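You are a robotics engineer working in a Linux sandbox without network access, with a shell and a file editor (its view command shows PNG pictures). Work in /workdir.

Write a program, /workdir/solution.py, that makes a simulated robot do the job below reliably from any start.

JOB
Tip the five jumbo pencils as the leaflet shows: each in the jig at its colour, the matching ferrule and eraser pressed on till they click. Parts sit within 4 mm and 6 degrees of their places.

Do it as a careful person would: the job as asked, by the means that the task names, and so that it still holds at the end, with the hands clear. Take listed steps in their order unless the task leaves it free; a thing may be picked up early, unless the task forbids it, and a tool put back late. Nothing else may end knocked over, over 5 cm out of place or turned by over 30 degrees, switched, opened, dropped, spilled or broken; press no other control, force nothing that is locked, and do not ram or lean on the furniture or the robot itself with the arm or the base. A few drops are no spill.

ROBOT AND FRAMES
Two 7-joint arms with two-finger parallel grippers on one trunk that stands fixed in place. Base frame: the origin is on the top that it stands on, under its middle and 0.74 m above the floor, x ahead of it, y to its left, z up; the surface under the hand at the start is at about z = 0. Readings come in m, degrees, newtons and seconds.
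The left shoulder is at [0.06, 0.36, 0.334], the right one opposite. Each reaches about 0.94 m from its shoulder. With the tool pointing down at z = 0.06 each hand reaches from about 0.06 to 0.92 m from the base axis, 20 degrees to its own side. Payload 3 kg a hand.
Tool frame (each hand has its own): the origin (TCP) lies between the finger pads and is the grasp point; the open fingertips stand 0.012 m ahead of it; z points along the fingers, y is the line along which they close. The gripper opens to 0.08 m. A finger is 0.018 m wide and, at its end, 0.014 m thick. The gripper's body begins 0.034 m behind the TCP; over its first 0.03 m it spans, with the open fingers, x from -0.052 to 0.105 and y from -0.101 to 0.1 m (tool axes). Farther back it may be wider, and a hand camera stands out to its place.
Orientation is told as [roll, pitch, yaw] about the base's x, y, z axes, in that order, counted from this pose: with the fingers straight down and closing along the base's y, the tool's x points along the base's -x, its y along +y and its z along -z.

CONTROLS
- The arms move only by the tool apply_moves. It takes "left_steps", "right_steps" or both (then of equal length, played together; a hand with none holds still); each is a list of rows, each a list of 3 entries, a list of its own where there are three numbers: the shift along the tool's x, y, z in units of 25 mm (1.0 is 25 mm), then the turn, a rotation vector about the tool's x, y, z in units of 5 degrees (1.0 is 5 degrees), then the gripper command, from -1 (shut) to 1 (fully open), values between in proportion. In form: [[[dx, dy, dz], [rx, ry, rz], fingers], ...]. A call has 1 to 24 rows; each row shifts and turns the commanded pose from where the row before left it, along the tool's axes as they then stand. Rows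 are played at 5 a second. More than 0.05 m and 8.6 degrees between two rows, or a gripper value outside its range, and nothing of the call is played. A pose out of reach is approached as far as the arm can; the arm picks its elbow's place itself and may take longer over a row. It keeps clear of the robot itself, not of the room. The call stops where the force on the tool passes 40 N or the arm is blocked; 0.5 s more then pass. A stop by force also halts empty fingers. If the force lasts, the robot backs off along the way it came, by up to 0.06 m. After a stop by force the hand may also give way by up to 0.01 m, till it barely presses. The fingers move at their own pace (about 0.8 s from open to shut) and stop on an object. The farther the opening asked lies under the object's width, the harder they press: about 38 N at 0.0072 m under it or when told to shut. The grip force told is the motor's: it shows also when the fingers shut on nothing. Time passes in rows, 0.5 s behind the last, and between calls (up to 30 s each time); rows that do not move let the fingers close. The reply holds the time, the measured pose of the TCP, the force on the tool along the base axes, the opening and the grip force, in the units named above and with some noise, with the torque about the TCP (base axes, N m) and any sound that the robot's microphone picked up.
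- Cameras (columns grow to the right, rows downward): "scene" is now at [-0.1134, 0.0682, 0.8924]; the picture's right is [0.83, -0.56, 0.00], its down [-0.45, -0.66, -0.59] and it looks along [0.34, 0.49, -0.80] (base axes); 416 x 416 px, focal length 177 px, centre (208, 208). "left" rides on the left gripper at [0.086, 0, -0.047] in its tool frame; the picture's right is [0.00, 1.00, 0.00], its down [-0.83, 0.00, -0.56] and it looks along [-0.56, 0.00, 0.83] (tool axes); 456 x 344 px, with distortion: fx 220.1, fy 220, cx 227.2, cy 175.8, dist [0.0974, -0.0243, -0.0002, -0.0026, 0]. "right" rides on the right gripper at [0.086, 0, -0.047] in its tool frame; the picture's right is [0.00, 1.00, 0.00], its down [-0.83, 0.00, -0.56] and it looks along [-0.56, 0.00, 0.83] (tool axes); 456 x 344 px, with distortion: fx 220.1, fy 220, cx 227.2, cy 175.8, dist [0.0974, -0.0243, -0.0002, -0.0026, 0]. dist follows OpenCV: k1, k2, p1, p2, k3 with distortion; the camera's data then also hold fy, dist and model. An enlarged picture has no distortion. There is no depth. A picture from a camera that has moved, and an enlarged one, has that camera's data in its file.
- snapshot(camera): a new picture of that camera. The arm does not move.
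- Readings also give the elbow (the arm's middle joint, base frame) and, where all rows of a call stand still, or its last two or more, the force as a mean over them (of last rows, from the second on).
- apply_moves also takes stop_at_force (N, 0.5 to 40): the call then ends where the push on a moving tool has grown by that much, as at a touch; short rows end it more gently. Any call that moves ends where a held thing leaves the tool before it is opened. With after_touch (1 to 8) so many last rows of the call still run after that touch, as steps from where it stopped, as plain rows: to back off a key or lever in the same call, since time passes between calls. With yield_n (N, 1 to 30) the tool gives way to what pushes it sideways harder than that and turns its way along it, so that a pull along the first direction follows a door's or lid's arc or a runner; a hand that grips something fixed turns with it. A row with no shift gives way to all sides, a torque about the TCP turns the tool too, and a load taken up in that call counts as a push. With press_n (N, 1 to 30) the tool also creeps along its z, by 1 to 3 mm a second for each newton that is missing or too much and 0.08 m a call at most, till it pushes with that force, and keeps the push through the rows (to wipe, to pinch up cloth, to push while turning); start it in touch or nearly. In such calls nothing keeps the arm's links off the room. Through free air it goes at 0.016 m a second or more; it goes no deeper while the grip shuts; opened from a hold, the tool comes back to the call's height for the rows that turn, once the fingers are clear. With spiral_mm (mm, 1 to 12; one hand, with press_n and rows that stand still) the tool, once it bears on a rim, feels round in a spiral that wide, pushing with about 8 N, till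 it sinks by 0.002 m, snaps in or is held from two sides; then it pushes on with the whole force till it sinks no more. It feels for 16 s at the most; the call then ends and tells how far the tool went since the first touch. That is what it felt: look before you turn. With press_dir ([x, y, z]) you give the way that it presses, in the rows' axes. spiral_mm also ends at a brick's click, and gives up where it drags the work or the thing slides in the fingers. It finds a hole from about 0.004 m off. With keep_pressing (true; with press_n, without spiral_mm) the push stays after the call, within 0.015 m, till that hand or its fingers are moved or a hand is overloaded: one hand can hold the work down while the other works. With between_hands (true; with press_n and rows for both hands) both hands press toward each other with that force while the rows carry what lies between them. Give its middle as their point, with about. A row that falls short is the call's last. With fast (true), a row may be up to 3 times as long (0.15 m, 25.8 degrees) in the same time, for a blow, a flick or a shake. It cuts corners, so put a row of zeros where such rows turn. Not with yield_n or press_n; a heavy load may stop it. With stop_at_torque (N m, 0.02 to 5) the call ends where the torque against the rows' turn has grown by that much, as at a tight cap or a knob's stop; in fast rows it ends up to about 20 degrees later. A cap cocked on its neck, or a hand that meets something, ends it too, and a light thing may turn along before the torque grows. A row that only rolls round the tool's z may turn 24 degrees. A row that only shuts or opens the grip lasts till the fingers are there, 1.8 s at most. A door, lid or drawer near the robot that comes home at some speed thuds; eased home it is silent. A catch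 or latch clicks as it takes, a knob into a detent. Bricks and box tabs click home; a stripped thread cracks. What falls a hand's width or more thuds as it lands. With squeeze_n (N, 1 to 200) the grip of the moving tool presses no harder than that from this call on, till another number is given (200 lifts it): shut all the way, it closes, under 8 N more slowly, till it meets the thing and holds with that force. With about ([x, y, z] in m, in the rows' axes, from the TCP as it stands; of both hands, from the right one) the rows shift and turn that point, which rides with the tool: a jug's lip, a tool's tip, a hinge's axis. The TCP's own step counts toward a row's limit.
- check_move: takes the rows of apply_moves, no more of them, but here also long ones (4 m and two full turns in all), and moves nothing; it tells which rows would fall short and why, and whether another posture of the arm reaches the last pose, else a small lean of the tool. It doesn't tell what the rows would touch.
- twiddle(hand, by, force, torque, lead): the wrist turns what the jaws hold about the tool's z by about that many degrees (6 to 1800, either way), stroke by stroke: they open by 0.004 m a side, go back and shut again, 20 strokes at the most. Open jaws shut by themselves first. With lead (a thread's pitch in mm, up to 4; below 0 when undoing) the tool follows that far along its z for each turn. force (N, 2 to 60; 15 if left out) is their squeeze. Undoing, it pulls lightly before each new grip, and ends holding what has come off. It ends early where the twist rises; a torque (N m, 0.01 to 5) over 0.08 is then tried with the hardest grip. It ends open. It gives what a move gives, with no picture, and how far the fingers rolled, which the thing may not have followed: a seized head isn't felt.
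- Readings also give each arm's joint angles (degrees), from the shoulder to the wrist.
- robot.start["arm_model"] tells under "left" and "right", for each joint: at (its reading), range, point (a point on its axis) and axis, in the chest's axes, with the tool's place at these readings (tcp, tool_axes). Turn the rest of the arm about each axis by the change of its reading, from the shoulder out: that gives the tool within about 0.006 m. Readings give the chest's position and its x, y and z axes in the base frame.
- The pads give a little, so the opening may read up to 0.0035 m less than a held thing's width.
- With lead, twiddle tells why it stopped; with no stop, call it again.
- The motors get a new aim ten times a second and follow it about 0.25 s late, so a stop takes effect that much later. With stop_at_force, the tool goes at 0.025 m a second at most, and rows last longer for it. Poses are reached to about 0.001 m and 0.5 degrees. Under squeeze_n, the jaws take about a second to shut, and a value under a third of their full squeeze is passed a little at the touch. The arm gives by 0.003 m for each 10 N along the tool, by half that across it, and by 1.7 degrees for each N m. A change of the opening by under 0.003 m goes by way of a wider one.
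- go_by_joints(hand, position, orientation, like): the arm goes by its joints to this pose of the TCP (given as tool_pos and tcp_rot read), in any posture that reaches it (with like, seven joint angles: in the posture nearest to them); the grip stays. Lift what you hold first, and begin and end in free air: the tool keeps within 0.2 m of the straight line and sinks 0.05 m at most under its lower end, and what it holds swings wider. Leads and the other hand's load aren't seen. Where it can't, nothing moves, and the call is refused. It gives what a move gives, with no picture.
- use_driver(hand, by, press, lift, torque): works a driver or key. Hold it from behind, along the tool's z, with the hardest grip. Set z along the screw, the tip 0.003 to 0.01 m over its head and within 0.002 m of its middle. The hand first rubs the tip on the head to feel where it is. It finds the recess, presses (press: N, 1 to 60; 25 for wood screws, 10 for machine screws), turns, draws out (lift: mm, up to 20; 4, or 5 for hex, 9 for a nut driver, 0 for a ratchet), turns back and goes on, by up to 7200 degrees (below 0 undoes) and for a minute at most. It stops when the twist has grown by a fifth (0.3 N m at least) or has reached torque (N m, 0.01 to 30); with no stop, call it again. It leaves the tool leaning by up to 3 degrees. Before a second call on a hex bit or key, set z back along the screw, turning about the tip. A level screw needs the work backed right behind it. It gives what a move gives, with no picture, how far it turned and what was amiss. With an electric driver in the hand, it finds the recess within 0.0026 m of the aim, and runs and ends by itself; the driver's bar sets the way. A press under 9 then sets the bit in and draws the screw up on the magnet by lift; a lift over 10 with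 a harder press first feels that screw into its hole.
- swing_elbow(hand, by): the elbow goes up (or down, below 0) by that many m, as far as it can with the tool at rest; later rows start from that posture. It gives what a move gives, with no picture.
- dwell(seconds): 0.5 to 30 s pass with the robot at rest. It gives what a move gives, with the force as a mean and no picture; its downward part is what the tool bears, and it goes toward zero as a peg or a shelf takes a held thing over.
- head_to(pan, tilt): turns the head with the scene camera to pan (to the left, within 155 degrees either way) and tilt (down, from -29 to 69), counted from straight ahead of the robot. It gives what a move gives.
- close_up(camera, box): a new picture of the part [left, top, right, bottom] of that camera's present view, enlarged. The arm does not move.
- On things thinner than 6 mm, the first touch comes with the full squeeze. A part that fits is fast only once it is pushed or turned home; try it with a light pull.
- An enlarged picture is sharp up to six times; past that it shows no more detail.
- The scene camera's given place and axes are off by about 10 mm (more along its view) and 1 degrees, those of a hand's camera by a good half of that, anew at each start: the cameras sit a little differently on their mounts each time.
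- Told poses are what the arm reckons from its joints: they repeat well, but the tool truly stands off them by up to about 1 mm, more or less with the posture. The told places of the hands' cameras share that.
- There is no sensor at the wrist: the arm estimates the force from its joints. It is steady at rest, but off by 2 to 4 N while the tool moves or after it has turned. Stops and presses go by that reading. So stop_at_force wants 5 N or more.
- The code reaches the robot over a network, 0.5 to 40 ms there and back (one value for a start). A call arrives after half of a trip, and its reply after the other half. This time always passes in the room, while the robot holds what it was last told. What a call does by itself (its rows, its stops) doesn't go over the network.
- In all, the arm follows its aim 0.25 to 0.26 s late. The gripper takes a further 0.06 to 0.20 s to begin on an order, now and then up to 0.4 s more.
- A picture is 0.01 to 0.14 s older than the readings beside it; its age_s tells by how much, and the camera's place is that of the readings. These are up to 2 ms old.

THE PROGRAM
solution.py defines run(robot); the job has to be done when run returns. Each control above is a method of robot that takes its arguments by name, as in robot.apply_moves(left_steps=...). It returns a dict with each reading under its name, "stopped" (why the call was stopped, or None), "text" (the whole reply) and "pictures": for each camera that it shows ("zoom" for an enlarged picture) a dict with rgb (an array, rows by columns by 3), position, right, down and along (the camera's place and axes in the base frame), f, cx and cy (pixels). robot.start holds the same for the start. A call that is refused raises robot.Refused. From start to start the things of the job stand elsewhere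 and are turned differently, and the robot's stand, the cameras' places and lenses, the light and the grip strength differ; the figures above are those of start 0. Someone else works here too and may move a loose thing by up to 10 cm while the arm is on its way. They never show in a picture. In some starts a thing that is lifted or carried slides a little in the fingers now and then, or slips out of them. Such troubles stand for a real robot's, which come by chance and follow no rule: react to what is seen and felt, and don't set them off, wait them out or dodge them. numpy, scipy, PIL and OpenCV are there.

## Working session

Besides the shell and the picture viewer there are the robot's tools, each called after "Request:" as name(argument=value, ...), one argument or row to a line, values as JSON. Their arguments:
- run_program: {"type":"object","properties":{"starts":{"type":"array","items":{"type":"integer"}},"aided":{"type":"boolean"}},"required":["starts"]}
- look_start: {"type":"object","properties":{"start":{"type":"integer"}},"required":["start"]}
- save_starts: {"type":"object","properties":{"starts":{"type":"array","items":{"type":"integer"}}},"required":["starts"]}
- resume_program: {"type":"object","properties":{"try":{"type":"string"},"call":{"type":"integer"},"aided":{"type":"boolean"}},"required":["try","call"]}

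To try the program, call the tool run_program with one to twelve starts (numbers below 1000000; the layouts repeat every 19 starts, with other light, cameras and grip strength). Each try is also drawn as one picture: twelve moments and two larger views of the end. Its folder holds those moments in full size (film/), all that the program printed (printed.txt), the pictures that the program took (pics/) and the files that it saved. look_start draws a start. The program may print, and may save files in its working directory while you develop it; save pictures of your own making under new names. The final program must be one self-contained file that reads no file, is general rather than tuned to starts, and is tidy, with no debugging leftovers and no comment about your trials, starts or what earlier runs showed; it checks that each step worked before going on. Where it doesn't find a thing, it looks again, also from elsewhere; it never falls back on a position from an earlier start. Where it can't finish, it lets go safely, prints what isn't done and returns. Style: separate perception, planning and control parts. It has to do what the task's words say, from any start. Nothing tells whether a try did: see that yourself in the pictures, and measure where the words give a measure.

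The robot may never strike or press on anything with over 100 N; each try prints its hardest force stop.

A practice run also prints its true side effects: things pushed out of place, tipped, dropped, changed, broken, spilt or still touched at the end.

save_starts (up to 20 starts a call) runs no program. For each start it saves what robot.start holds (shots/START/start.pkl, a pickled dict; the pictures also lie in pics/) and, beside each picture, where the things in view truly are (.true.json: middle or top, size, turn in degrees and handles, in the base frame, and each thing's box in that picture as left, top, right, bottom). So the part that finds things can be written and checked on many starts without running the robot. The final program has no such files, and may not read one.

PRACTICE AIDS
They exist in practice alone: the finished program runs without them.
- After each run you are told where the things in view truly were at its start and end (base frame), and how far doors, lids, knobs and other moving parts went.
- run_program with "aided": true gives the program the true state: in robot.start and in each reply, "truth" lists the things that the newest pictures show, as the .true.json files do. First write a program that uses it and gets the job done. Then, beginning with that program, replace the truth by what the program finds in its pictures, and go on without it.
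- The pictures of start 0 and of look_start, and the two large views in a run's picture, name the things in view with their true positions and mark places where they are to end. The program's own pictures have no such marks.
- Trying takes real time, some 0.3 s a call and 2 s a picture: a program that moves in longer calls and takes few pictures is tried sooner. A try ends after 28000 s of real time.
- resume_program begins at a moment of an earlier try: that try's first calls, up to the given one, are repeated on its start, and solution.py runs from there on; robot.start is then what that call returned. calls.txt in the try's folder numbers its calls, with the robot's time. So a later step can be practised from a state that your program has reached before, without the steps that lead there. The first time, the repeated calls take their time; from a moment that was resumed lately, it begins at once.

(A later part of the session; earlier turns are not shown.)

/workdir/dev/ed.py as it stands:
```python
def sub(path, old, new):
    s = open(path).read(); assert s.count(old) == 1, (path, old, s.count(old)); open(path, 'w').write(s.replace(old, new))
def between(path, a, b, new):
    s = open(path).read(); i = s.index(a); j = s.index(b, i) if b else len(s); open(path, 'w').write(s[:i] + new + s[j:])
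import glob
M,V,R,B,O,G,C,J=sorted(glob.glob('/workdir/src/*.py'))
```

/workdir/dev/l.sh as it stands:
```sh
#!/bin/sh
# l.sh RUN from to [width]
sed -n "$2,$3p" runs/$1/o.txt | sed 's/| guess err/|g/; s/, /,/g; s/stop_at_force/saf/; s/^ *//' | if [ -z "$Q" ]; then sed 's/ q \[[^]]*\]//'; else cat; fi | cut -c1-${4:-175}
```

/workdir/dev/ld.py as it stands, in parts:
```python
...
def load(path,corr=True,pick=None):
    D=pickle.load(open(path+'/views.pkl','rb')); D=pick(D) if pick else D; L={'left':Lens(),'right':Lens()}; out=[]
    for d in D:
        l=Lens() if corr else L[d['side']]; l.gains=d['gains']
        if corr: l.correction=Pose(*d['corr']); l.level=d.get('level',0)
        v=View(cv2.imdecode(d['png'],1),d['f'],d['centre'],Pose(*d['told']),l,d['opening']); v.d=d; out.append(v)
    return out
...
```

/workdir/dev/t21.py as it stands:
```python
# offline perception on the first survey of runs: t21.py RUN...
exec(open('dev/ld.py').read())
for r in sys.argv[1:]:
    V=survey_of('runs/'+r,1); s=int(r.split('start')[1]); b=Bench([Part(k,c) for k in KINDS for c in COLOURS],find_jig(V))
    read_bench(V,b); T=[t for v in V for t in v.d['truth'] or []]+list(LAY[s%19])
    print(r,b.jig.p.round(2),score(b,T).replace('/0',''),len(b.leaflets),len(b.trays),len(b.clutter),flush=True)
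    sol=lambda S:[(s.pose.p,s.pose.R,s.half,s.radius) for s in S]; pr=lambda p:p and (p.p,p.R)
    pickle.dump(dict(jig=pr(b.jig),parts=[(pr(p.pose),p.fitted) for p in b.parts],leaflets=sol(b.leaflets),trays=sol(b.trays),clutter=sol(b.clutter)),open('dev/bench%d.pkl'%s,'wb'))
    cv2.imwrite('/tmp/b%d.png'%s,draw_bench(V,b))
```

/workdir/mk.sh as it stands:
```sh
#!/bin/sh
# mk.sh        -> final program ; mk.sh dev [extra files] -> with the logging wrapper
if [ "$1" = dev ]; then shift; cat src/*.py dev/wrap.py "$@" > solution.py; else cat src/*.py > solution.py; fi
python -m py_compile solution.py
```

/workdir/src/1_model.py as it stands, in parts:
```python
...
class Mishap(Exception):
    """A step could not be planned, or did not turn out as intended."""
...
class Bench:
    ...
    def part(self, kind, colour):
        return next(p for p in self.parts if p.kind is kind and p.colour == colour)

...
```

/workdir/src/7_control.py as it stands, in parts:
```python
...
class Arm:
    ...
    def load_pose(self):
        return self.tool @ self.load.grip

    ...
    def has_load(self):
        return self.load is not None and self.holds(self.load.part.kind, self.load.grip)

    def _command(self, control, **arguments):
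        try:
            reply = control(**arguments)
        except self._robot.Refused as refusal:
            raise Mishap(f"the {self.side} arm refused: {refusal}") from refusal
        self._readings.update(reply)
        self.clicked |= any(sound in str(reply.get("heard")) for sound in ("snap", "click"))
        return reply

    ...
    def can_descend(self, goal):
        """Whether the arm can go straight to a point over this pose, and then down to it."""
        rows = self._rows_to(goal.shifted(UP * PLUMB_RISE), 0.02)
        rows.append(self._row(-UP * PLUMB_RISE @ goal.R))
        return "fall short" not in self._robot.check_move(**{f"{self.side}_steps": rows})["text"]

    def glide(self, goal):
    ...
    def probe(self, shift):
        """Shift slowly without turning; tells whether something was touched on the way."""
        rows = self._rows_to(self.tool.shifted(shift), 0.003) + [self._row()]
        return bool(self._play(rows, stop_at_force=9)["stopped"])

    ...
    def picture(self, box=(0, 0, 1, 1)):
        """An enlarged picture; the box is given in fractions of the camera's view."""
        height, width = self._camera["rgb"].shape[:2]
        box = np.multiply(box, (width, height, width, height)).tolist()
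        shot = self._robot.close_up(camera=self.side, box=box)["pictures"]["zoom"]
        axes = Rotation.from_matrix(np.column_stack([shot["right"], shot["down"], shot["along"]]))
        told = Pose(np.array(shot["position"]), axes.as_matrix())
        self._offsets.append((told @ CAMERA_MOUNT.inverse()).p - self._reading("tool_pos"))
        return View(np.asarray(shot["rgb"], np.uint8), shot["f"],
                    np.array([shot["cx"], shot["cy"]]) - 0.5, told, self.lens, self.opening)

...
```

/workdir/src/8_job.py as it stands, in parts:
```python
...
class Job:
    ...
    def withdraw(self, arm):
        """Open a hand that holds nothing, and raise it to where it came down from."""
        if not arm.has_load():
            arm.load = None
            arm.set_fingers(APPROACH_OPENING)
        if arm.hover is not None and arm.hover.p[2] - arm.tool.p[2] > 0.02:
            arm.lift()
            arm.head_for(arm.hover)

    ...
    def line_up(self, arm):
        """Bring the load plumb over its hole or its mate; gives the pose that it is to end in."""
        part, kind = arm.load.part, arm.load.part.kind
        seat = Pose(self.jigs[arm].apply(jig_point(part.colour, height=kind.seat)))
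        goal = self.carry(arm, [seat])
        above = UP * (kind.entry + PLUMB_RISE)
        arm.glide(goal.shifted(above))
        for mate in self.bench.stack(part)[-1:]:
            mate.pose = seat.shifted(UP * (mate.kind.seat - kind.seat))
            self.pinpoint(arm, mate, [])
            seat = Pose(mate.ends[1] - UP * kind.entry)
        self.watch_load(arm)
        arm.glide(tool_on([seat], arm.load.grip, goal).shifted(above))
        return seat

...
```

```bash
cd /workdir && python - <<'EOF'
exec(open('dev/ed.py').read())
sub(J,'''        part, kind = arm.load.part, arm.load.part.kind
        arm.probe(''','''        part, kind, opening = arm.load.part, arm.load.part.kind, arm.opening
        arm.probe(''')
sub(J,'''            if not arm.has_load():
                raise Mishap(f"the {part} slipped out")
            if arm.clicked or arm.load_pose.p[2] - aim[2] < kind.slide:
                return
''','''            if arm.has_load() and (arm.clicked or arm.load_pose.p[2] - aim[2] < kind.slide):
                return
            if arm.opening < opening - 0.0015:
                raise Mishap(f"the {part} slipped")
''')
EOF
f() { Q=$4 dev/l.sh $1 $2 $3 170 | sed 's/ *| guess//' | uniq; }; f 035_start80 474 482; echo; f 035_start80 535 576; echo; f 035_start80 634 665; echo; f 035_start83 296 312 1
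```

```text
fit v73 n2 blue ferrule  match 0.92 moved [-0.1,-0.2,0.8] 
#543 ap l 631.5 [0.1401,-0.2292,0.0511] [0.1,-25.1,-130.0] F [1.6,1.5,-1.6] 0.026   
#544 ap l 634.2 [0.1402,-0.2289,0.0215] [0.1,-25.2,-130.0] F [-1.3,-0.8,-1.0] 0.026 {'saf': 9}  
edge off [-0.0,0.6,0.3] was [-0.1,0.3,29.9]
#545 ap l 635.8 [0.1402,-0.2289,0.0215] [0.1,-25.2,-130.0] F [-1.3,-1.4,-0.6] 0.013   
#546 ap l 637.7 [0.1408,-0.2286,0.0507] [0.1,-25.1,-130.0] F [-0.6,0.1,0.3] 0.013 {'saf': 20}  
#547 ap l 639.2 [0.1398,-0.2312,0.1118] [0.1,-25.2,-130.0] F [-0.5,-0.3,0.8] 0.0   
!! MISHAP in pick the blue ferrule slipped out
PRINT Setback: the blue ferrule slipped out

fit v85 n2 blue ferrule  match 0.94 moved [-0.1,-0.1,1.0] 
#695 ap l 738.9 [0.1553,-0.2133,0.0454] [-0.1,-11.0,-130.2] F [0.1,0.1,1.3] 0.0257   
#696 ap l 741.6 [0.1556,-0.2126,0.0167] [-0.1,-11.0,-130.2] F [-0.6,-1.4,-0.3] 0.0257 {'saf': 9}  
edge off [0.2,0.5,1.3] was [-0.1,-0.2,30.0]
#697 ap l 743.3 [0.1556,-0.2126,0.0167] [-0.1,-11.0,-130.2] F [-0.7,-1.3,-0.6] 0.0127   
#698 ap l 745.2 [0.1563,-0.2126,0.0465] [-0.1,-11.0,-130.2] F [0.2,1.2,-0.2] 0.0127 {'saf': 20}  
#699 ap l 746.5 [0.1556,-0.2148,0.0861] [-0.2,-11.6,-131.0] F [1.1,0.6,0.3] 0.0127   
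fit v86 n1 blue ferrule HELD match 0.87 moved [0.3,0.0,0.8] 
> set_down left cpu 151
!! MISHAP in set_down no free way for the arm
PRINT Trying again: no free way for the arm
> set_down left cpu 153
#701 go l 750.1 [0.3568,-0.1268,0.3697] [18.8,7.1,-148.8] F [-0.1,0.4,1.1] 0.0127 {'dq': 0.9}  
#702 go l 752.4 [0.3692,0.2843,0.2125] [0.1,-12.9,-150.0] F [0.8,0.4,1.4] 0.0127 {'dq': 2.5}  
#703 ap l 753.1 [0.3694,0.2839,0.2126] [0.0,-12.9,-150.0] F [0.0,1.0,1.1] 0.0127   
fit v87 n1 blue ferrule HELD match 0.86 moved [-0.1,0.2,-0.5] 
#706 ap l 755.7 [0.37,0.284,0.0506] [0.1,-12.8,-150.1] F [-1.8,0.7,1.3] 0.0127   
#707 ap l 761.6 [0.3696,0.2834,0.016] [0.0,-12.9,-150.0] F [2.5,1.5,1.8] 0.0127 {'saf': 7} stopped in row 24 (left hand): the force on the tool changed by as much as was 
#708 ap l 763.1 [0.3696,0.2834,0.0159] [0.0,-12.9,-150.0] F [2.6,1.7,0.9] 0.0257   
#709 ap l 765.0 [0.3691,0.2837,0.0463] [0.0,-12.9,-150.0] F [-0.1,-1.2,-2.4] 0.0257 {'saf': 20}  
fit v88 n1 blue ferrule  match 0.96 moved [0.1,-0.3,0.2] 
#711 ap l 767.6 [0.3689,0.2835,0.2125] [0.1,-12.9,-150.0] F [-1.1,-1.7,-1.8] 0.0257   
PLAN blue ferrule left cost 5.8 place None  cpu 0.8
> pick left blue ferrule cpu 154
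#712 go l 771.2 [0.3967,0.2594,0.2193] [-29.7,-2.6,-59.9] F [0.5,-1.8,-1.8] 0.0257 {'dq': 0.2}  
#713 go l 773.9 [0.4296,0.2658,0.2096] [0.1,42.0,30.8] F [1.9,-1.5,-0.3] 0.0257 {'dq': 11.8}  
#714 ap l 774.6 [0.4295,0.2657,0.2095] [0.0,42.0,30.6] F [2.1,-2.3,-0.8] 0.0257   
fit v89 n1 blue ferrule  match 0.96 moved [-0.0,-0.8,0.7] 
#717 ap l 777.2 [0.3666,0.2817,0.0467] [0.0,42.5,31.0] F [1.0,-2.2,0.3] 0.0257   
#718 ap l 778.1 [0.3667,0.2816,0.0468] [0.0,42.4,31.0] F [1.5,-1.6,0.0] 0.0257   
fit v90 n1 blue ferrule  match 0.96 moved [-1.1,0.7,0.8] 
fit v90 n2 blue ferrule  match 0.91 moved [-1.0,0.4,0.9] 
#720 ap l 779.1 [0.3668,0.2818,0.0457] [0.0,42.5,30.5] F [1.7,-1.6,1.4] 0.0257   
#721 ap l 781.9 [0.3677,0.2819,0.0168] [0.0,42.5,30.5] F [1.8,-0.9,-0.4] 0.0257 {'saf': 9}  
edge off [0.8,0.1,0.3] was [-0.1,-0.0,29.2]
#722 ap l 783.6 [0.3677,0.2819,0.0167] [0.0,42.5,30.5] F [1.4,-1.2,-0.2] 0.013   
#723 ap l 785.5 [0.3676,0.2819,0.0471] [0.0,42.5,30.5] F [-1.4,0.6,-2.2] 0.013 {'saf': 20}  
#724 ap l 788.0 [0.4298,0.2661,0.2096] [0.0,42.2,30.6] F [-0.7,-0.1,-1.1] 0.0   ['heard: thud']
!! MISHAP in pick the blue ferrule slipped out
PRINT Setback: the blue ferrule slipped out

> mount left cpu 179
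#885 go l 882.2 [0.4293,0.2568,0.3099] [0.0,47.8,58.1] F [-0.2,2.1,-1.0] 0.013 {'dq': 0.8}  
#886 go l 885.6 [0.4186,0.0574,0.3209] [-40.0,2.3,-101.5] F [-1.6,1.2,-2.6] 0.013 {'dq': 2.6}  
#887 go l 888.9 [0.3076,-0.1384,0.3304] [-0.4,-41.9,110.6] F [-3.9,1.5,-2.3] 0.013 {'dq': 2.7}  
#888 go l 890.0 [0.3075,-0.1382,0.2102] [0.0,-42.0,109.8] F [-2.9,3.3,-3.9] 0.013 {'dq': 0.9}  
#889 ap l 890.7 [0.3074,-0.1382,0.2103] [0.0,-42.0,109.9] F [-2.8,1.9,-2.8] 0.013   
#891 ap l 891.6 [0.3078,-0.1371,0.1912] [0.0,-42.0,109.9] F [-2.4,2.7,-4.2] 0.013   
#892 ap l 892.8 [0.3313,-0.1292,0.1917] [0.0,-42.0,109.8] F [-3.7,2.4,-2.7] 0.013   
fit v105 n1 blue pencil  match 0.87 moved [0.5,-0.9,0.3] 
#894 ap l 894.1 [0.2842,-0.1464,0.191] [0.2,-41.6,110.1] F [-3.0,2.2,-2.0] 0.013   
fit v106 n1 blue pencil  match 0.17 moved [-0.2,-0.6,-0.1] 
!! MISHAP in mount the blue pencil is not where it was
PRINT Trying again: the blue pencil is not where it was
> mount left cpu 180
#896 go l 896.1 [0.3131,-0.1272,0.2102] [-0.2,-42.1,-169.9] F [-3.1,1.3,-2.5] 0.013 {'dq': 2.3}  
#897 ap l 896.9 [0.313,-0.1274,0.2101] [-0.2,-42.1,-170.0] F [-2.9,0.9,-2.9] 0.013   
#899 ap l 897.8 [0.3145,-0.1268,0.1915] [0.1,-41.6,-169.7] F [-2.9,2.5,-4.2] 0.013   
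#900 ap l 898.9 [0.3099,-0.1029,0.1917] [0.1,-41.6,-169.7] F [-3.3,1.4,-4.2] 0.013   
fit v107 n1 blue pencil  match 0.79 moved [0.7,-1.1,0.1] 
#902 ap l 900.3 [0.3191,-0.1511,0.1907] [0.3,-41.8,-170.0] F [-3.2,1.8,-2.3] 0.013   
fit v108 n1 blue pencil  match 0.82 moved [-0.1,0.5,0.1] 
fit v108 n2 blue pencil  match 0.80 moved [-0.6,0.2,0.9] 
fit v109 n1 blue ferrule HELD match 0.95 moved [0.1,0.0,0.0] 
#905 ap l 901.5 [0.3131,-0.1264,0.1915] [-0.1,-41.6,-170.1] F [-1.5,1.4,-2.9] 0.013   
#906 ap l 904.0 [0.3135,-0.1266,0.1664] [-0.1,-41.6,-170.1] F [-2.6,-1.6,-0.1] 0.013 {'saf': 9}  
#907 ap l 906.7 [0.3134,-0.1267,0.1528] [-0.1,-41.7,-170.2] F [0.4,2.5,3.6] 0.013 {'saf': 7}  ['heard: snap']
#908 ap l 908.2 [0.3135,-0.1267,0.1518] [-0.1,-41.7,-170.2] F [-0.1,1.8,1.0] 0.026   
#909 ap l 910.2 [0.3131,-0.1259,0.1817] [-0.1,-41.7,-170.2] F [0.4,0.9,-0.4] 0.026 {'saf': 20}  
fit v110 n1 blue ferrule  match 0.94 moved [0.2,-0.2,0.1] 

#490 ap l 498.6 [0.2624,0.3313,0.025] [0.3,12.0,0.5] q [-19,28,35,152,139,-20,-124] F [1.5,0.8,-0.7] 0.0258 {'saf': 9}  
edge off [-0.0,0.1,-0.2] was [-0.3,-0.1,30.1]
#491 ap l 500.4 [0.2624,0.3313,0.025] [0.3,12.0,0.4] q [-19,28,35,152,139,-20,-124] F [1.3,1.2,-0.5] 0.0095   
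#492 ap l 502.3 [0.2629,0.3311,0.0545] [0.4,12.0,0.5] q [-28,25,44,153,145,-25,-131] F [-2.7,-0.8,0.6] 0.0095 {'saf': 20}  
#493 ap l 503.6 [0.2635,0.3314,0.0953] [-0.6,11.6,-0.4] q [-41,18,54,153,156,-30,-145] F [-1.2,-1.8,-0.5] 0.0095   
fit v42 n1 green eraser HELD match 0.97 moved [0.0,0.0,0.2] 
> set_down left cpu 183
#495 go_by_joints REFUSED it found no way there; nothing moved {'hand': 'left','position': [0.46505338787989836,0.5258537050136382,0.12033306448261172],'orientation': [-1
#496 ap l 505.4 [0.3045,0.3642,0.0872] [1.0,3.4,4.9] q [-40,16,48,152,150,-24,-139] F [0.3,-0.6,1.6] 0.0095   
#497 ap l 506.8 [0.3437,0.3983,0.0828] [0.2,-4.1,9.3] q [-40,14,43,150,144,-18,-136] F [-1.4,-1.2,0.8] 0.0095   
#498 ap l 508.2 [0.3815,0.4314,0.0859] [-1.3,-10.8,13.5] q [-41,13,38,148,140,-13,-133] F [-1.3,-2.9,-0.6] 0.0095   
#499 ap l 509.5 [0.4135,0.4646,0.094] [-4.0,-16.8,18.1] q [-45,13,37,146,139,-9,-132] F [-2.7,-1.4,0.4] 0.0095   
!! MISHAP in set_down the left arm strays from its way
PRINT Trying again: the left arm strays from its way
> set_down left cpu 183
#500 go l 511.8 [0.4294,0.4911,0.1348] [-4.8,-22.9,18.0] q [-43,0,36,157,97,0,-87] F [1.2,-1.9,-1.4] 0.0099 {'dq': 0.6}  
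#501 go l 513.6 [0.4124,0.4649,0.1538] [-4.3,-16.8,18.3] q [-46,-13,42,167,59,10,-44] F [-0.2,-1.6,-0.1] 0.0099 {'dq': 4.2}  
```

```bash
cd /workdir && awk 'length>100{print FILENAME": "FNR}' src/*.py; ./mk.sh dev && python dev/t21.py 023_start63 | tail -3
```

```text
023_start63 [ 0.3   0.07 -0.  ] rp 2.4 yp 1.8 gp 2.4 bp 2.0 pp 1.9 rf 2.2 yf 2.6 gf 2.4 bf 2.3 pf 2.4 re 1.5 ye 2.1 ge 1.5 be 2.1 pe 1.7 4 2 6
```

Request:
run_program(
  starts=[84,85,86,87,88,89,90,91],
  aided=false,
)

```text
start 84: the program ran to its end; ended at 1143 s after 1150 calls; force stops 0; side effects: none; picture: runs/036_start84/film.png
truly, at the start (base frame, m): ferrule middle [0.476, -0.209, 0.009], turned 151.0 degrees; eraser plug middle [0.519, -0.428, 0.011], turned -164.0 degrees; leaflet middle [0.605, -0.13, 0.133], turned -89.0 degrees; tip board middle [0.376, -0.373, 0.006], turned -95.0 degrees; jumbo pencil block middle [0.307, 0.135, 0.016], turned -64.0 degrees
truly, at the end (base frame, m): new cutter middle [0.27, -0.58, 0.033], turned -90.0 degrees; new cutter middle [0.27, -0.52, 0.033], turned -90.0 degrees; rusty cutter middle [0.39, -0.58, 0.021], turned -90.0 degrees; rusty cutter middle [0.39, -0.52, 0.021], turned -90.0 degrees
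Setback: the yellow ferrule is not where it was
Setback: the right arm stopped: stopped in row 4 (right hand): the held thing left the tool; the commanded pose is now the measured one
All five pencils stand in the jig with their ferrules and erasers clicked on.

start 85: the program ran to its end; ended at 1114 s after 1053 calls; force stops 0; side effects: none; picture: runs/036_start85/film.png
truly, at the start (base frame, m): jumbo pencil middle [0.347, 0.177, 0.077], turned -119.0 degrees; jumbo pencil middle [0.236, 0.238, 0.077], turned -94.0 degrees; jumbo pencil middle [0.273, 0.218, 0.077], turned -44.0 degrees; jumbo pencil middle [0.31, 0.197, 0.077], turned -19.0 degrees; leaflet middle [0.596, -0.144, 0.133], turned -88.0 degrees; tip board middle [0.305, -0.255, 0.006], turned -90.0 degrees; leaflet middle [0.609, -0.62, 0.133], turned -90.0 degrees; cutter board middle [0.27, -0.45, 0.012], turned -90.0 degrees; jumbo pencil block middle [0.31, 0.197, 0.016], turned -119.0 degrees
truly, at the end (base frame, m): new cutter middle [0.27, -0.48, 0.033], turned -90.0 degrees; new cutter middle [0.27, -0.42, 0.033], turned -90.0 degrees
Setback: the green eraser is not where it was
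All five pencils stand in the jig with their ferrules and erasers clicked on.

start 86: the program ran to its end; ended at 1127 s after 966 calls; force stops 0; side effects: none; picture: runs/036_start86/film.png
truly, at the start (base frame, m): jumbo pencil middle [0.165, 0.164, 0.077], turned -44.0 degrees; jumbo pencil middle [0.244, 0.193, 0.077], turned 31.0 degrees; eraser plug middle [0.384, -0.178, 0.011], turned 160.0 degrees; leaflet middle [0.529, 0.014, 0.133], turned -92.0 degrees; tip board middle [0.262, -0.273, 0.006], turned -89.0 degrees; leaflet middle [0.559, -0.62, 0.133], turned -90.0 degrees
truly, at the end (base frame, m): new cutter middle [0.22, -0.48, 0.033], turned -90.0 degrees; rusty cutter middle [0.34, -0.48, 0.021], turned -90.0 degrees
All five pencils stand in the jig with their ferrules and erasers clicked on.

start 87: the program ran to its end; ended at 903 s after 844 calls; force stops 0; side effects: none; picture: runs/036_start87/film.png
truly, at the start (base frame, m): jumbo pencil middle [0.33, 0.224, 0.077], turned -88.0 degrees; jumbo pencil middle [0.372, 0.226, 0.077], turned -38.0 degrees; jumbo pencil middle [0.288, 0.223, 0.077], turned 12.0 degrees; ferrule middle [0.492, -0.282, 0.009], turned 152.0 degrees; eraser plug middle [0.425, -0.131, 0.011], turned 130.0 degrees; eraser plug middle [0.427, 0.104, 0.011], turned -120.0 degrees; ferrule middle [0.46, -0.174, 0.009], turned 62.0 degrees; leaflet middle [0.603, -0.019, 0.133], turned -92.0 degrees; leaflet middle [0.609, -0.57, 0.133], turned -90.0 degrees; tip board middle [0.305, -0.205, 0.006], turned -90.0 degrees; cutter board middle [0.27, -0.4, 0.012], turned -90.0 degrees; jumbo pencil block middle [0.288, 0.223, 0.016], turned -88.0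 degrees
truly, at the end (base frame, m): eraser plug middle [0.304, 0.068, 0.156], turned 0.0 degrees; eraser plug middle [0.305, 0.021, 0.156], turned 169.0 degrees; new cutter middle [0.27, -0.43, 0.033], turned -90.0 degrees
All five pencils stand in the jig with their ferrules and erasers clicked on.

start 88: the program ran to its end; ended at 1023 s after 991 calls; force stops 0; side effects: none; picture: runs/036_start88/film.png
truly, at the start (base frame, m): jumbo pencil middle [0.397, 0.305, 0.077], turned -109.0 degrees; jumbo pencil middle [0.278, 0.346, 0.077], turned -84.0 degrees; jumbo pencil middle [0.436, 0.291, 0.077], turned -59.0 degrees; jumbo pencil middle [0.317, 0.332, 0.077], turned -34.0 degrees; jumbo pencil middle [0.357, 0.318, 0.077], turned -9.0 degrees; ferrule middle [0.448, -0.125, 0.009], turned -57.0 degrees; leaflet middle [0.606, 0.015, 0.133], turned -95.0 degrees; jumbo pencil block middle [0.357, 0.318, 0.016], turned -109.0 degrees
truly, at the end (base frame, m): jumbo pencil middle [0.305, 0.166, 0.075], turned -110.0 degrees; jumbo pencil middle [0.305, 0.117, 0.075], turned -150.0 degrees; jumbo pencil middle [0.305, 0.07, 0.075], turned -170.0 degrees; jumbo pencil middle [0.304, 0.022, 0.075], turned -70.0 degrees; jumbo pencil middle [0.305, -0.026, 0.075], turned 70.0 degrees; bell housing middle [0.4, -0.67, 0.034], turned -90.0 degrees
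Setback: the left arm stopped: stopped in row 9 (left hand): the held thing left the tool; the commanded pose is now the measured one
All five pencils stand in the jig with their ferrules and erasers clicked on.

start 89: the program ran to its end; ended at 1038 s after 932 calls; force stops 0; side effects: none; picture: runs/036_start89/film.png
truly, at the start (base frame, m): leaflet middle [0.506, 0.145, 0.133], turned -84.0 degrees; jumbo pencil block middle [0.218, 0.239, 0.016], turned -60.0 degrees
truly, at the end (base frame, m): new cutter middle [0.27, -0.43, 0.033], turned -90.0 degrees
All five pencils stand in the jig with their ferrules and erasers clicked on.

start 90: the program ran to its end; ended at 974 s after 880 calls; force stops 0; side effects: none; picture: runs/036_start90/film.png
truly, at the start (base frame, m): jumbo pencil middle [0.293, 0.227, 0.077], turned -84.0 degrees; jumbo pencil middle [0.168, 0.214, 0.077], turned -59.0 degrees; jumbo pencil middle [0.335, 0.231, 0.077], turned -34.0 degrees; jumbo pencil middle [0.21, 0.218, 0.077], turned -9.0 degrees; jumbo pencil middle [0.251, 0.222, 0.077], turned 16.0 degrees; eraser plug middle [0.351, -0.192, 0.011], turned -19.0 degrees; ferrule middle [0.408, -0.155, 0.009], turned 115.0 degrees; eraser plug middle [0.339, -0.369, 0.011], turned -98.0 degrees; ferrule middle [0.36, -0.246, 0.017], turned -87.0 degrees; eraser plug middle [0.397, -0.054, 0.011], turned 125.0 degrees; leaflet middle [0.532, 0.103, 0.133], turned -89.0 degrees; rusty cutter middle [0.39, -0.42, 0.021], turned -90.0 degrees; tip board middle [0.319, -0.27, 0.006], turned -87.0 degrees; rusty cutter middle [0.39, -0.48, 0.021], turned -90.0 degrees; new cutter middle [0.27, -0.48, 0.033],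 turned -90.0 degrees; cutter board middle [0.27, -0.45, 0.012], turned -90.0 degrees
truly, at the end (base frame, m): jumbo pencil middle [0.305, -0.126, 0.075], turned 110.0 degrees; new cutter middle [0.27, -0.48, 0.033], turned -90.0 degrees; new cutter middle [0.27, -0.42, 0.033], turned -90.0 degrees
All five pencils stand in the jig with their ferrules and erasers clicked on.

start 91: the program ran to its end; ended at 966 s after 881 calls; force stops 0; side effects: none; picture: runs/036_start91/film.png
truly, at the start (base frame, m): jumbo pencil middle [0.245, 0.23, 0.077], turned -59.0 degrees; jumbo pencil middle [0.136, 0.166, 0.077], turned -34.0 degrees; jumbo pencil middle [0.281, 0.252, 0.077], turned -9.0 degrees; jumbo pencil middle [0.172, 0.188, 0.077], turned 16.0 degrees; jumbo pencil middle [0.209, 0.209, 0.077], turned 41.0 degrees; leaflet middle [0.564, 0.14, 0.133], turned -89.0 degrees; rusty cutter middle [0.34, -0.37, 0.021], turned -90.0 degrees; tip board middle [0.255, -0.205, 0.006], turned -90.0 degrees; jumbo pencil block middle [0.209, 0.209, 0.016], turned -59.0 degrees; rusty cutter middle [0.34, -0.43, 0.021], turned -90.0 degrees
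truly, at the end (base frame, m): jumbo pencil middle [0.255, 0.116, 0.075], turned -160.0 degrees
All five pencils stand in the jig with their ferrules and erasers clicked on.
```

```bash
cd /workdir; rm -f pics/m.png; python dev/fin.py runs/036_start*; for r in runs/036*; do echo $r snaps $(grep -c "snap" $r/o.txt) presses $(grep -c "press_n" $r/o.txt) afresh $(grep -c "press_n': 11" $r/o.txt) thuds $(grep -c thud $r/o.txt); done; grep -h -o "heard: [a-z, ]*" runs/03[56]*/o.txt | sort | uniq -c
```

```text
runs/036_start84 snaps 10 presses 3 afresh 0 thuds 1
runs/036_start85 snaps 10 presses 6 afresh 1 thuds 0
runs/036_start86 snaps 10 presses 2 afresh 0 thuds 0
runs/036_start87 snaps 10 presses 0 afresh 0 thuds 0
runs/036_start88 snaps 10 presses 1 afresh 0 thuds 0
runs/036_start89 snaps 10 presses 4 afresh 1 thuds 0
runs/036_start90 snaps 10 presses 2 afresh 0 thuds 0
runs/036_start91 snaps 10 presses 4 afresh 0 thuds 0
    160 heard: snap
      6 heard: thud
```

View /workdir/pics/m.png

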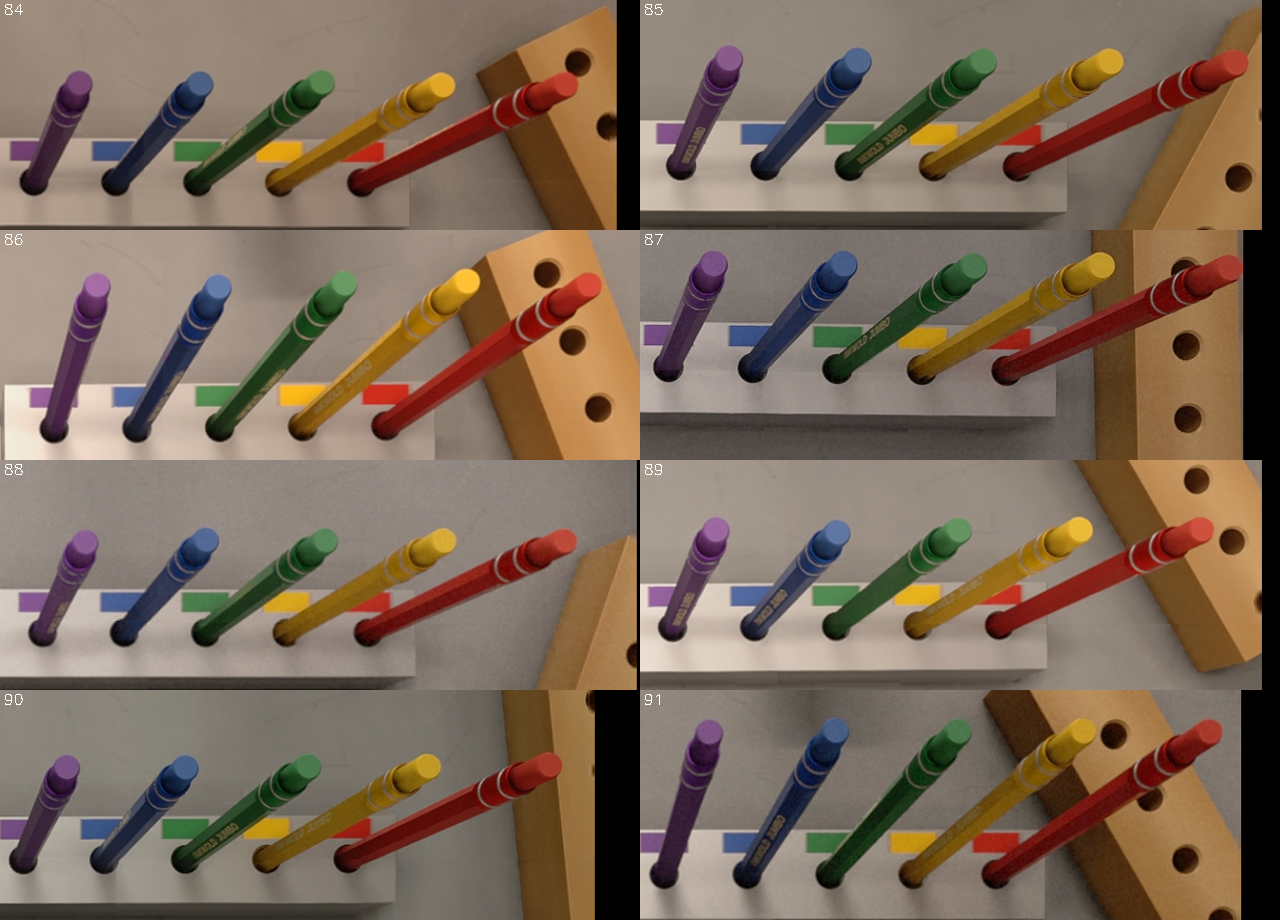

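```bash
cd /workdir && for s in 85 89; do n=$(grep -n "press_n': 11" runs/036_start$s/o.txt | cut -d: -f1); dev/l.sh 036_start$s $((n-13)) $((n+6)) 125 | sed 's/ *| guess//' | uniq; echo; done; sed -n 135,230p src/2_views.py
```

```text
fit v122 n2 green ferrule  match 0.91 moved [-0.0,0.1,0.2] 
fit v123 n1 green eraser HELD match 1.00 moved [-0.1,0.1,0.1] 
#857 ap l 935.9 [0.3106,-0.0405,0.2036] [0.0,-47.7,119.8] F [-2.3,-0.3,0.4] 0.0094   
#858 ap l 938.5 [0.3107,-0.0403,0.1791] [0.0,-47.7,119.8] F [-0.5,-0.3,0.0] 0.0094 {'saf': 9}  
#859 ap l 941.2 [0.3106,-0.0396,0.1653] [0.0,-47.7,119.8] F [-1.6,-0.5,4.2] 0.0094 {'saf': 7}  
#860 ap l 944.1 [0.3103,-0.0401,0.1643] [0.0,-47.7,119.8] F [0.0,0.8,8.8] 0.0094 {'press_n': 9}  
#861 ap l 946.2 [0.3103,-0.0402,0.1647] [0.0,-47.7,119.8] F [0.4,1.5,0.9] 0.0261   
#862 ap l 948.1 [0.3106,-0.04,0.1924] [0.0,-47.7,119.8] F [-0.7,-0.9,-1.9] 0.0261 {'saf': 20}  
fit v124 n1 green eraser  match 0.97 moved [0.0,0.1,0.3] 
#864 ap l 950.7 [0.3099,-0.0389,0.1668] [0.0,-47.7,119.8] F [0.7,-0.6,2.9] 0.0261 {'saf': 9}  
edge off [-0.5,1.0,0.7] was [0.2,-0.1,26.3]
#865 ap l 952.4 [0.3099,-0.0389,0.1668] [0.0,-47.7,119.8] F [0.6,-0.3,4.0] 0.0094   
#866 ap l 955.4 [0.3101,-0.04,0.1656] [-0.1,-47.8,119.9] F [1.6,-0.9,11.2] 0.0094 {'press_n': 11}  
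#867 ap l 957.3 [0.3103,-0.0401,0.1653] [0.0,-47.7,119.8] F [0.8,0.0,0.2] 0.0261   
#868 ap l 959.2 [0.3095,-0.0392,0.1921] [0.0,-47.7,119.8] F [-1.2,-1.3,-1.2] 0.0261 {'saf': 20}  
fit v125 n1 green eraser  match 0.98 moved [-0.0,-0.1,0.2] 
#870 ap l 960.4 [0.3116,-0.0411,0.2131] [0.0,-47.7,119.8] F [-1.1,-0.1,-0.6] 0.0261   
PLAN green eraser left cost 5.1 place [0.4652,0.3204,0.0055]  cpu 4.4

fit v62 n2 green pencil  match 0.77 moved [0.5,-0.2,-0.7] 
fit v63 n1 green ferrule HELD match 1.00 moved [0.0,-0.0,-0.0] 
#509 ap l 563.3 [0.3101,0.0117,0.1905] [-0.1,-47.8,120.2] F [-2.5,-1.4,0.4] 0.0128   
#510 ap l 565.8 [0.3105,0.0111,0.1648] [-0.1,-47.8,120.1] F [-0.5,1.1,0.6] 0.0128 {'saf': 9}  
#511 ap l 568.5 [0.3093,0.0117,0.1519] [-0.1,-47.8,120.1] F [-0.1,-0.5,0.6] 0.0128 {'saf': 7}  
#512 ap l 571.5 [0.3099,0.0108,0.1514] [-0.1,-47.9,120.2] F [0.2,-0.5,8.4] 0.0128 {'press_n': 9}  
#513 ap l 573.6 [0.31,0.0108,0.1518] [-0.1,-47.8,120.1] F [-0.1,0.0,-0.2] 0.0266   
#514 ap l 575.5 [0.3097,0.0111,0.1786] [-0.1,-47.8,120.2] F [1.5,-0.2,-0.1] 0.0266 {'saf': 20}  
fit v64 n1 green ferrule  match 0.97 moved [0.2,0.4,0.3] 
#516 ap l 578.1 [0.3095,0.0117,0.1524] [-0.1,-47.8,120.2] F [-0.4,0.2,-0.5] 0.0266 {'saf': 9}  
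edge off [0.0,0.6,-0.5] was [0.2,0.0,25.7]
#517 ap l 579.9 [0.3095,0.0116,0.1524] [-0.1,-47.8,120.1] F [-0.2,-0.1,-0.9] 0.0128   
#518 ap l 582.8 [0.3101,0.0105,0.1521] [-0.2,-47.9,120.2] F [-0.4,0.0,10.8] 0.0128 {'press_n': 11}  
#519 ap l 584.9 [0.3101,0.0105,0.1525] [-0.1,-47.9,120.2] F [-0.3,-0.6,-0.5] 0.0257   
#520 ap l 586.8 [0.3096,0.0118,0.1776] [-0.1,-47.8,120.2] F [-0.7,0.6,-0.6] 0.0257 {'saf': 20}  
fit v65 n1 green ferrule  match 0.97 moved [-0.0,-0.1,-0.1] 
#522 ap l 588.0 [0.3103,0.0122,0.2088] [-0.1,-47.8,120.2] F [-1.2,1.1,0.2] 0.0257   
PLAN green ferrule left cost 7.6 place [0.309,0.48,0.007]  cpu 3.7

        sharp = cv2.warpPerspective(tile.rgb, onto, whole.size)
        inside = cv2.warpPerspective(np.ones(tile.rgb.shape[:2]), onto, whole.size) > 0.999
        gain = np.median((rough[inside] + 1.0) / (sharp[inside] + 1.0))
        rgb[inside] = np.clip(sharp[inside] * gain + 0.5, 0, 255)
    return whole


def contours(mask):
    found, _ = cv2.findContours(mask.astype(np.uint8), cv2.RETR_EXTERNAL, cv2.CHAIN_APPROX_NONE)
    return [outline[:, 0] for outline in found]


# --- The jig, which also serves to calibrate the cameras

def label_spots(view):
    """(colour, pixel) of each patch that has the size of a label on the jig's top."""
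    for colour in COLOURS:
        for outline in contours(view.mask(colour)):
            if len(outline) < 40:
                continue
            edge = view.on_level(outline, JIG_SIZE[2])
            flat = np.float32(edge[:, :2] * 1000)
            sides, moments = np.sort(cv2.minAreaRect(flat)[1]), cv2.moments(flat)
            if view.shows(edge).all() and np.abs(sides / 1000 - LABEL_SIZE).max() < 0.003 \
                    and moments["m00"] > 0.85 * sides.prod():
                middle = np.array([moments["m10"], moments["m01"]]) / moments["m00"] / 1000
                yield colour, view.project(np.r_[middle, JIG_SIZE[2]])


def labels_of(view, spots, jig, tolerance):
    """The spots that lie where a jig at this pose has its labels."""
    return [(colour, pixel) for colour, pixel in spots if np.linalg.norm(
        view.on_level(pixel, JIG_SIZE[2]) - jig.apply(jig_point(colour, LABEL_OFFSET))) < tolerance]


def find_jig(views):
    """The jig's rough pose, from the view that shows most of its row of labels; or None."""
    best, most = None, 3
    for view in views:
        spots = list(label_spots(view))
        for (first, a), (second, b) in itertools.combinations(spots, 2):
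            if first == second:
                continue
            a, b = view.on_level([a, b], JIG_SIZE[2])
            axes = np.column_stack([np.cross(unit(a - b), UP), unit(a - b), UP])
            jig = Pose(a - axes @ jig_point(first, LABEL_OFFSET), axes)
            count = len(labels_of(view, spots, jig, 0.004))
            if count > most:
                best, most = jig, count
    return best


def pad_corner(view, side):
    """The outer corner of a dark finger pad: its place on the tool and its pixel."""
    corner = np.array(PAD_CORNER) + Y * view.opening / 2
    steps = np.linspace(-0.005, 0.005, 101)
    grid = (corner + steps[:, None, None] * UP + steps[None, :, None] * Y) * (1, side, 1)
    patch = cv2.GaussianBlur(view.sample(view.project(view.tool.apply(grid))).max(2), (0, 0), 1.5)
    row = np.gradient(patch[:, :30].mean(1)).argmax()
    column = np.gradient(patch[:20].mean(0))[:80].argmax()
    return corner * (1, side, 1), view.project(view.tool.apply(grid[row, column]))


def calibrate(lens, jig_views, finger_views, rough_jig):
    """Correct a lens till its views agree on the jig's labels and on the hand's own fingers.

    Gives the jig's pose.
    """
    labels = [(view, jig_point(colour, LABEL_OFFSET), pixel) for view in jig_views
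              for colour, pixel in labels_of(view, label_spots(view), rough_jig, 0.04)]
    if len({view for view, _, _ in labels}) < 4:
        raise Mishap("the jig's labels were seen too seldom to calibrate a camera")

    def adopt(values):
        lens.correction = Pose(values[:3], Rotation.from_rotvec(values[3:6]).as_matrix())
        lens.level = values[6]
        return rough_jig @ Pose(np.r_[values[7:9], 0], turn(UP, np.degrees(values[9])))

    def miss(view, point, pixel):
        return (view.project(point) - pixel) * view.depth(point) / view.f

    def errors(values, corners):
        jig = adopt(values)
        misses = [miss(view, jig.apply(point), pixel) for view, point, pixel in labels] \
            + [3 * miss(view, view.tool.apply(point), pixel) for view, point, pixel in corners]
        return np.r_[np.ravel(misses) / 0.0003, values[:3] / 0.015, values[6] / 0.001]

    rough = least_squares(errors, np.zeros(10), x_scale=0.01, loss="soft_l1", args=([],))
    corners = [(view, *pad_corner(view, side)) for view in finger_views for side in (-1, 1)]
    fine = least_squares(errors, rough.x, x_scale=0.01, loss="soft_l1", args=(corners,))
    if np.median(np.abs(fine.fun)) > 2:
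        raise Mishap("the views of the jig do not agree")
    return adopt(fine.x)
```

```bash
cd /workdir && python - <<'EOF'
exec(open('dev/ed.py').read())
between(C,'    def _command(self','        self._readings.update(reply)','''    def _ask(self, control, **arguments):
        try:
            return control(**arguments)
        except self._robot.Refused as refusal:
            raise Mishap(f"the {self.side} arm refused: {refusal}") from refusal

    def _command(self, control, **arguments):
        reply = self._ask(control, **arguments)
''')
sub(C,'''        return "fall short" not in self._robot.check_move(**{f"{self.side}_steps": rows})["text"]
''','''        reply = self._ask(self._robot.check_move, **{f"{self.side}_steps": rows})
        return "fall short" not in reply["text"]
''')
sub(C,'self._robot.close_up(camera=self.side, box=box)["pictures"]','self._ask(self._robot.close_up, camera=self.side, box=box)["pictures"]')
EOF
awk 'length>100{print FILENAME": "FNR}' src/*.py; ./mk.sh dev; rm -rf runs/00[1-9]_*/pics runs/01[0-3]_*/pics
```

```text
(no output)
```

Request:
run_program(
  starts=[92,93,94,95,96,97,98,99],
  aided=false,
)

```text
start 92: the program ran to its end; ended at 927 s after 877 calls; force stops 0; side effects: none; picture: runs/037_start92/film.png
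truly, at the start (base frame, m): jumbo pencil middle [0.243, 0.228, 0.077], turned -78.0 degrees; jumbo pencil middle [0.12, 0.202, 0.077], turned -53.0 degrees; jumbo pencil middle [0.284, 0.236, 0.077], turned -28.0 degrees; jumbo pencil middle [0.161, 0.21, 0.077], turned -3.0 degrees; jumbo pencil middle [0.202, 0.219, 0.077], turned 22.0 degrees; ferrule middle [0.424, -0.049, 0.009], turned -106.0 degrees; eraser plug middle [0.438, -0.364, 0.011], turned -46.0 degrees; leaflet middle [0.596, -0.036, 0.133], turned -86.0 degrees; tip board middle [0.305, -0.255, 0.006], turned -90.0 degrees; jumbo pencil block middle [0.202, 0.219, 0.016], turned -78.0 degrees
truly, at the end (base frame, m): ferrule middle [0.305, 0.018, 0.145], turned 144.0 degrees; new cutter middle [0.27, -0.48, 0.033], turned -90.0 degrees; new cutter middle [0.27, -0.42, 0.033], turned -90.0 degrees
All five pencils stand in the jig with their ferrules and erasers clicked on.

start 93: the program ran to its end; ended at 979 s after 898 calls; force stops 0; side effects: none; picture: runs/037_start93/film.png
truly, at the start (base frame, m): jumbo pencil middle [0.383, 0.213, 0.077], turned -96.0 degrees; jumbo pencil middle [0.258, 0.226, 0.077], turned -71.0 degrees; jumbo pencil middle [0.425, 0.208, 0.077], turned -46.0 degrees; jumbo pencil middle [0.299, 0.221, 0.077], turned -21.0 degrees; jumbo pencil middle [0.341, 0.217, 0.077], turned 4.0 degrees; leaflet middle [0.587, 0.077, 0.133], turned -92.0 degrees; jumbo pencil block middle [0.341, 0.217, 0.016], turned -96.0 degrees; tip board middle [0.305, -0.255, 0.006], turned -90.0 degrees; leaflet middle [0.609, -0.62, 0.133], turned -90.0 degrees
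truly, at the end (base frame, m): jumbo pencil middle [0.305, 0.066, 0.075], turned -126.0 degrees; jumbo pencil middle [0.305, 0.017, 0.075], turned -159.0 degrees; jumbo pencil middle [0.305, -0.079, 0.075], turned -91.0 degrees; jumbo pencil middle [0.305, -0.126, 0.075], turned -26.0 degrees; new cutter middle [0.27, -0.48, 0.033], turned -90.0 degrees
Setback: the right arm does not reach down
Setback: the right arm does not reach down
Setback: the right arm does not reach down
All five pencils stand in the jig with their ferrules and erasers clicked on.

start 94: the program ran to its end; ended at 882 s after 833 calls; force stops 0; side effects: none; picture: runs/037_start94/film.png
truly, at the start (base frame, m): jumbo pencil middle [0.4, 0.147, 0.077], turned -107.0 degrees; jumbo pencil middle [0.28, 0.184, 0.077], turned -82.0 degrees; jumbo pencil middle [0.441, 0.134, 0.077], turned -57.0 degrees; jumbo pencil middle [0.32, 0.172, 0.077], turned -32.0 degrees; leaflet middle [0.605, 0.027, 0.133], turned -88.0 degrees; tip board middle [0.405, -0.298, 0.006], turned -89.0 degrees; leaflet middle [0.609, -0.67, 0.133], turned -90.0 degrees; jumbo pencil block middle [0.36, 0.159, 0.016], turned -107.0 degrees; cutter board middle [0.27, -0.5, 0.012], turned -90.0 degrees
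truly, at the end (base frame, m): new cutter middle [0.27, -0.53, 0.033], turned -90.0 degrees; new cutter middle [0.27, -0.47, 0.033], turned -90.0 degrees; rusty cutter middle [0.39, -0.53, 0.021], turned -90.0 degrees
All five pencils stand in the jig with their ferrules and erasers clicked on.

start 95: the program ran to its end; ended at 1157 s after 1097 calls; force stops 0; side effects: none; picture: runs/037_start95/film.png
truly, at the start (base frame, m): jumbo pencil middle [0.213, 0.697, 0.077], turned -83.0 degrees; jumbo pencil middle [0.255, 0.702, 0.077], turned -33.0 degrees; ferrule middle [0.242, 0.165, 0.009], turned 61.0 degrees; eraser plug middle [0.275, 0.323, 0.011], turned -91.0 degrees; ferrule middle [0.376, 0.428, 0.009], turned -179.0 degrees; eraser plug middle [0.428, 0.467, 0.011], turned -176.0 degrees; ferrule middle [0.305, 0.267, 0.017], turned -90.0 degrees; eraser plug middle [0.225, 0.453, 0.011], turned 116.0 degrees; ferrule middle [0.328, 0.175, 0.007], turned 179.0 degrees; eraser plug middle [0.324, 0.15, 0.011], turned -66.0 degrees; leaflet middle [0.609, -0.12, 0.133], turned -90.0 degrees; rusty cutter middle [0.39, 0.08, 0.021], turned -90.0 degrees; leaflet middle [0.595, 0.469, 0.133], turned -98.0 degrees; tip board middle [0.305, 0.245, 0.006], turned -90.0 degrees; jumbo pencil block middle [0.171, 0.692, 0.016], turned -83.0 degrees; bell housing middle [0.4, -0.27, 0.034], turned -90.0 degrees
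truly, at the end (base frame, m): jumbo pencil middle [0.305, 0.566, 0.075], turned -53.0 degrees; jumbo pencil middle [0.305, 0.469, 0.075], turned -21.0 degrees; ferrule middle [0.305, 0.566, 0.145], turned 14.0 degrees; eraser plug middle [0.305, 0.566, 0.156], turned 117.0 degrees; ferrule middle [0.306, 0.517, 0.145], turned -140.0 degrees; eraser plug middle [0.306, 0.517, 0.156], turned -96.0 degrees; ferrule middle [0.305, 0.469, 0.145], turned -20.0 degrees; eraser plug middle [0.305, 0.469, 0.156], turned 91.0 degrees; ferrule middle [0.305, 0.373, 0.145], turned 66.0 degrees; eraser plug middle [0.305, 0.373, 0.156], turned -177.0 degrees
Setback: the yellow ferrule is not where it was
Trying again: the right arm strays from its way
All five pencils stand in the jig with their ferrules and erasers clicked on.

start 96: the program ran to its end; ended at 1024 s after 916 calls; force stops 0; side effects: none; picture: runs/037_start96/film.png
truly, at the start (base frame, m): jumbo pencil middle [0.379, 0.249, 0.077], turned -81.0 degrees; jumbo pencil middle [0.338, 0.243, 0.077], turned 19.0 degrees; leaflet middle [0.61, 0.077, 0.133], turned -88.0 degrees; tip board middle [0.305, -0.205, 0.006], turned -90.0 degrees; jumbo pencil block middle [0.338, 0.243, 0.016], turned -81.0 degrees; leaflet middle [0.609, -0.57, 0.133], turned -90.0 degrees
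truly, at the end (base frame, m): new cutter middle [0.27, -0.43, 0.033], turned -90.0 degrees
All five pencils stand in the jig with their ferrules and erasers clicked on.

start 97: the program ran to its end; ended at 1024 s after 910 calls; force stops 0; side effects: none; picture: runs/037_start97/film.png
truly, at the start (base frame, m): jumbo pencil middle [0.309, 0.202, 0.077], turned -120.0 degrees; jumbo pencil middle [0.2, 0.265, 0.077], turned -95.0 degrees; jumbo pencil middle [0.345, 0.181, 0.077], turned -70.0 degrees; jumbo pencil middle [0.236, 0.244, 0.077], turned -45.0 degrees; jumbo pencil middle [0.273, 0.223, 0.077], turned -20.0 degrees; leaflet middle [0.541, 0.096, 0.133], turned -94.0 degrees; jumbo pencil block middle [0.273, 0.223, 0.016], turned -120.0 degrees; tip board middle [0.255, -0.205, 0.006], turned -90.0 degrees
truly, at the end (base frame, m): 
All five pencils stand in the jig with their ferrules and erasers clicked on.

start 98: the program ran to its end; ended at 910 s after 861 calls; force stops 0; side effects: none; picture: runs/037_start98/film.png
truly, at the start (base frame, m): jumbo pencil middle [0.351, 0.281, 0.077], turned -89.0 degrees; jumbo pencil middle [0.225, 0.278, 0.077], turned -64.0 degrees; jumbo pencil middle [0.393, 0.282, 0.077], turned -39.0 degrees; jumbo pencil middle [0.267, 0.279, 0.077], turned -14.0 degrees; jumbo pencil middle [0.309, 0.28, 0.077], turned 11.0 degrees; ferrule middle [0.594, -0.122, 0.009], turned 50.0 degrees; leaflet middle [0.569, 0.16, 0.133], turned -97.0 degrees; leaflet middle [0.609, -0.52, 0.133], turned -90.0 degrees; jumbo pencil block middle [0.309, 0.28, 0.016], turned -89.0 degrees
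truly, at the end (base frame, m): jumbo pencil middle [0.305, 0.118, 0.075], turned -54.0 degrees; bell housing middle [0.4, -0.67, 0.034], turned -90.0 degrees
All five pencils stand in the jig with their ferrules and erasers clicked on.

start 99: the program ran to its end; ended at 1209 s after 1203 calls; force stops 0; side effects: none; picture: runs/037_start99/film.png
truly, at the start (base frame, m): eraser plug middle [0.479, -0.368, 0.011], turned -145.0 degrees; leaflet middle [0.526, -0.023, 0.133], turned -89.0 degrees; leaflet middle [0.609, -0.67, 0.133], turned -90.0 degrees; tip board middle [0.305, -0.305, 0.006], turned -90.0 degrees; cutter board middle [0.27, -0.5, 0.012], turned -90.0 degrees
truly, at the end (base frame, m): new cutter middle [0.27, -0.53, 0.033], turned -90.0 degrees; new cutter middle [0.27, -0.47, 0.033], turned -90.0 degrees; rusty cutter middle [0.39, -0.53, 0.021], turned -90.0 degrees
Setback: the left arm stopped: stopped (left hand): the held thing left the tool; the commanded pose is now the measured one
Setback: the red eraser slipped out
All five pencils stand in the jig with their ferrules and erasers clicked on.
```

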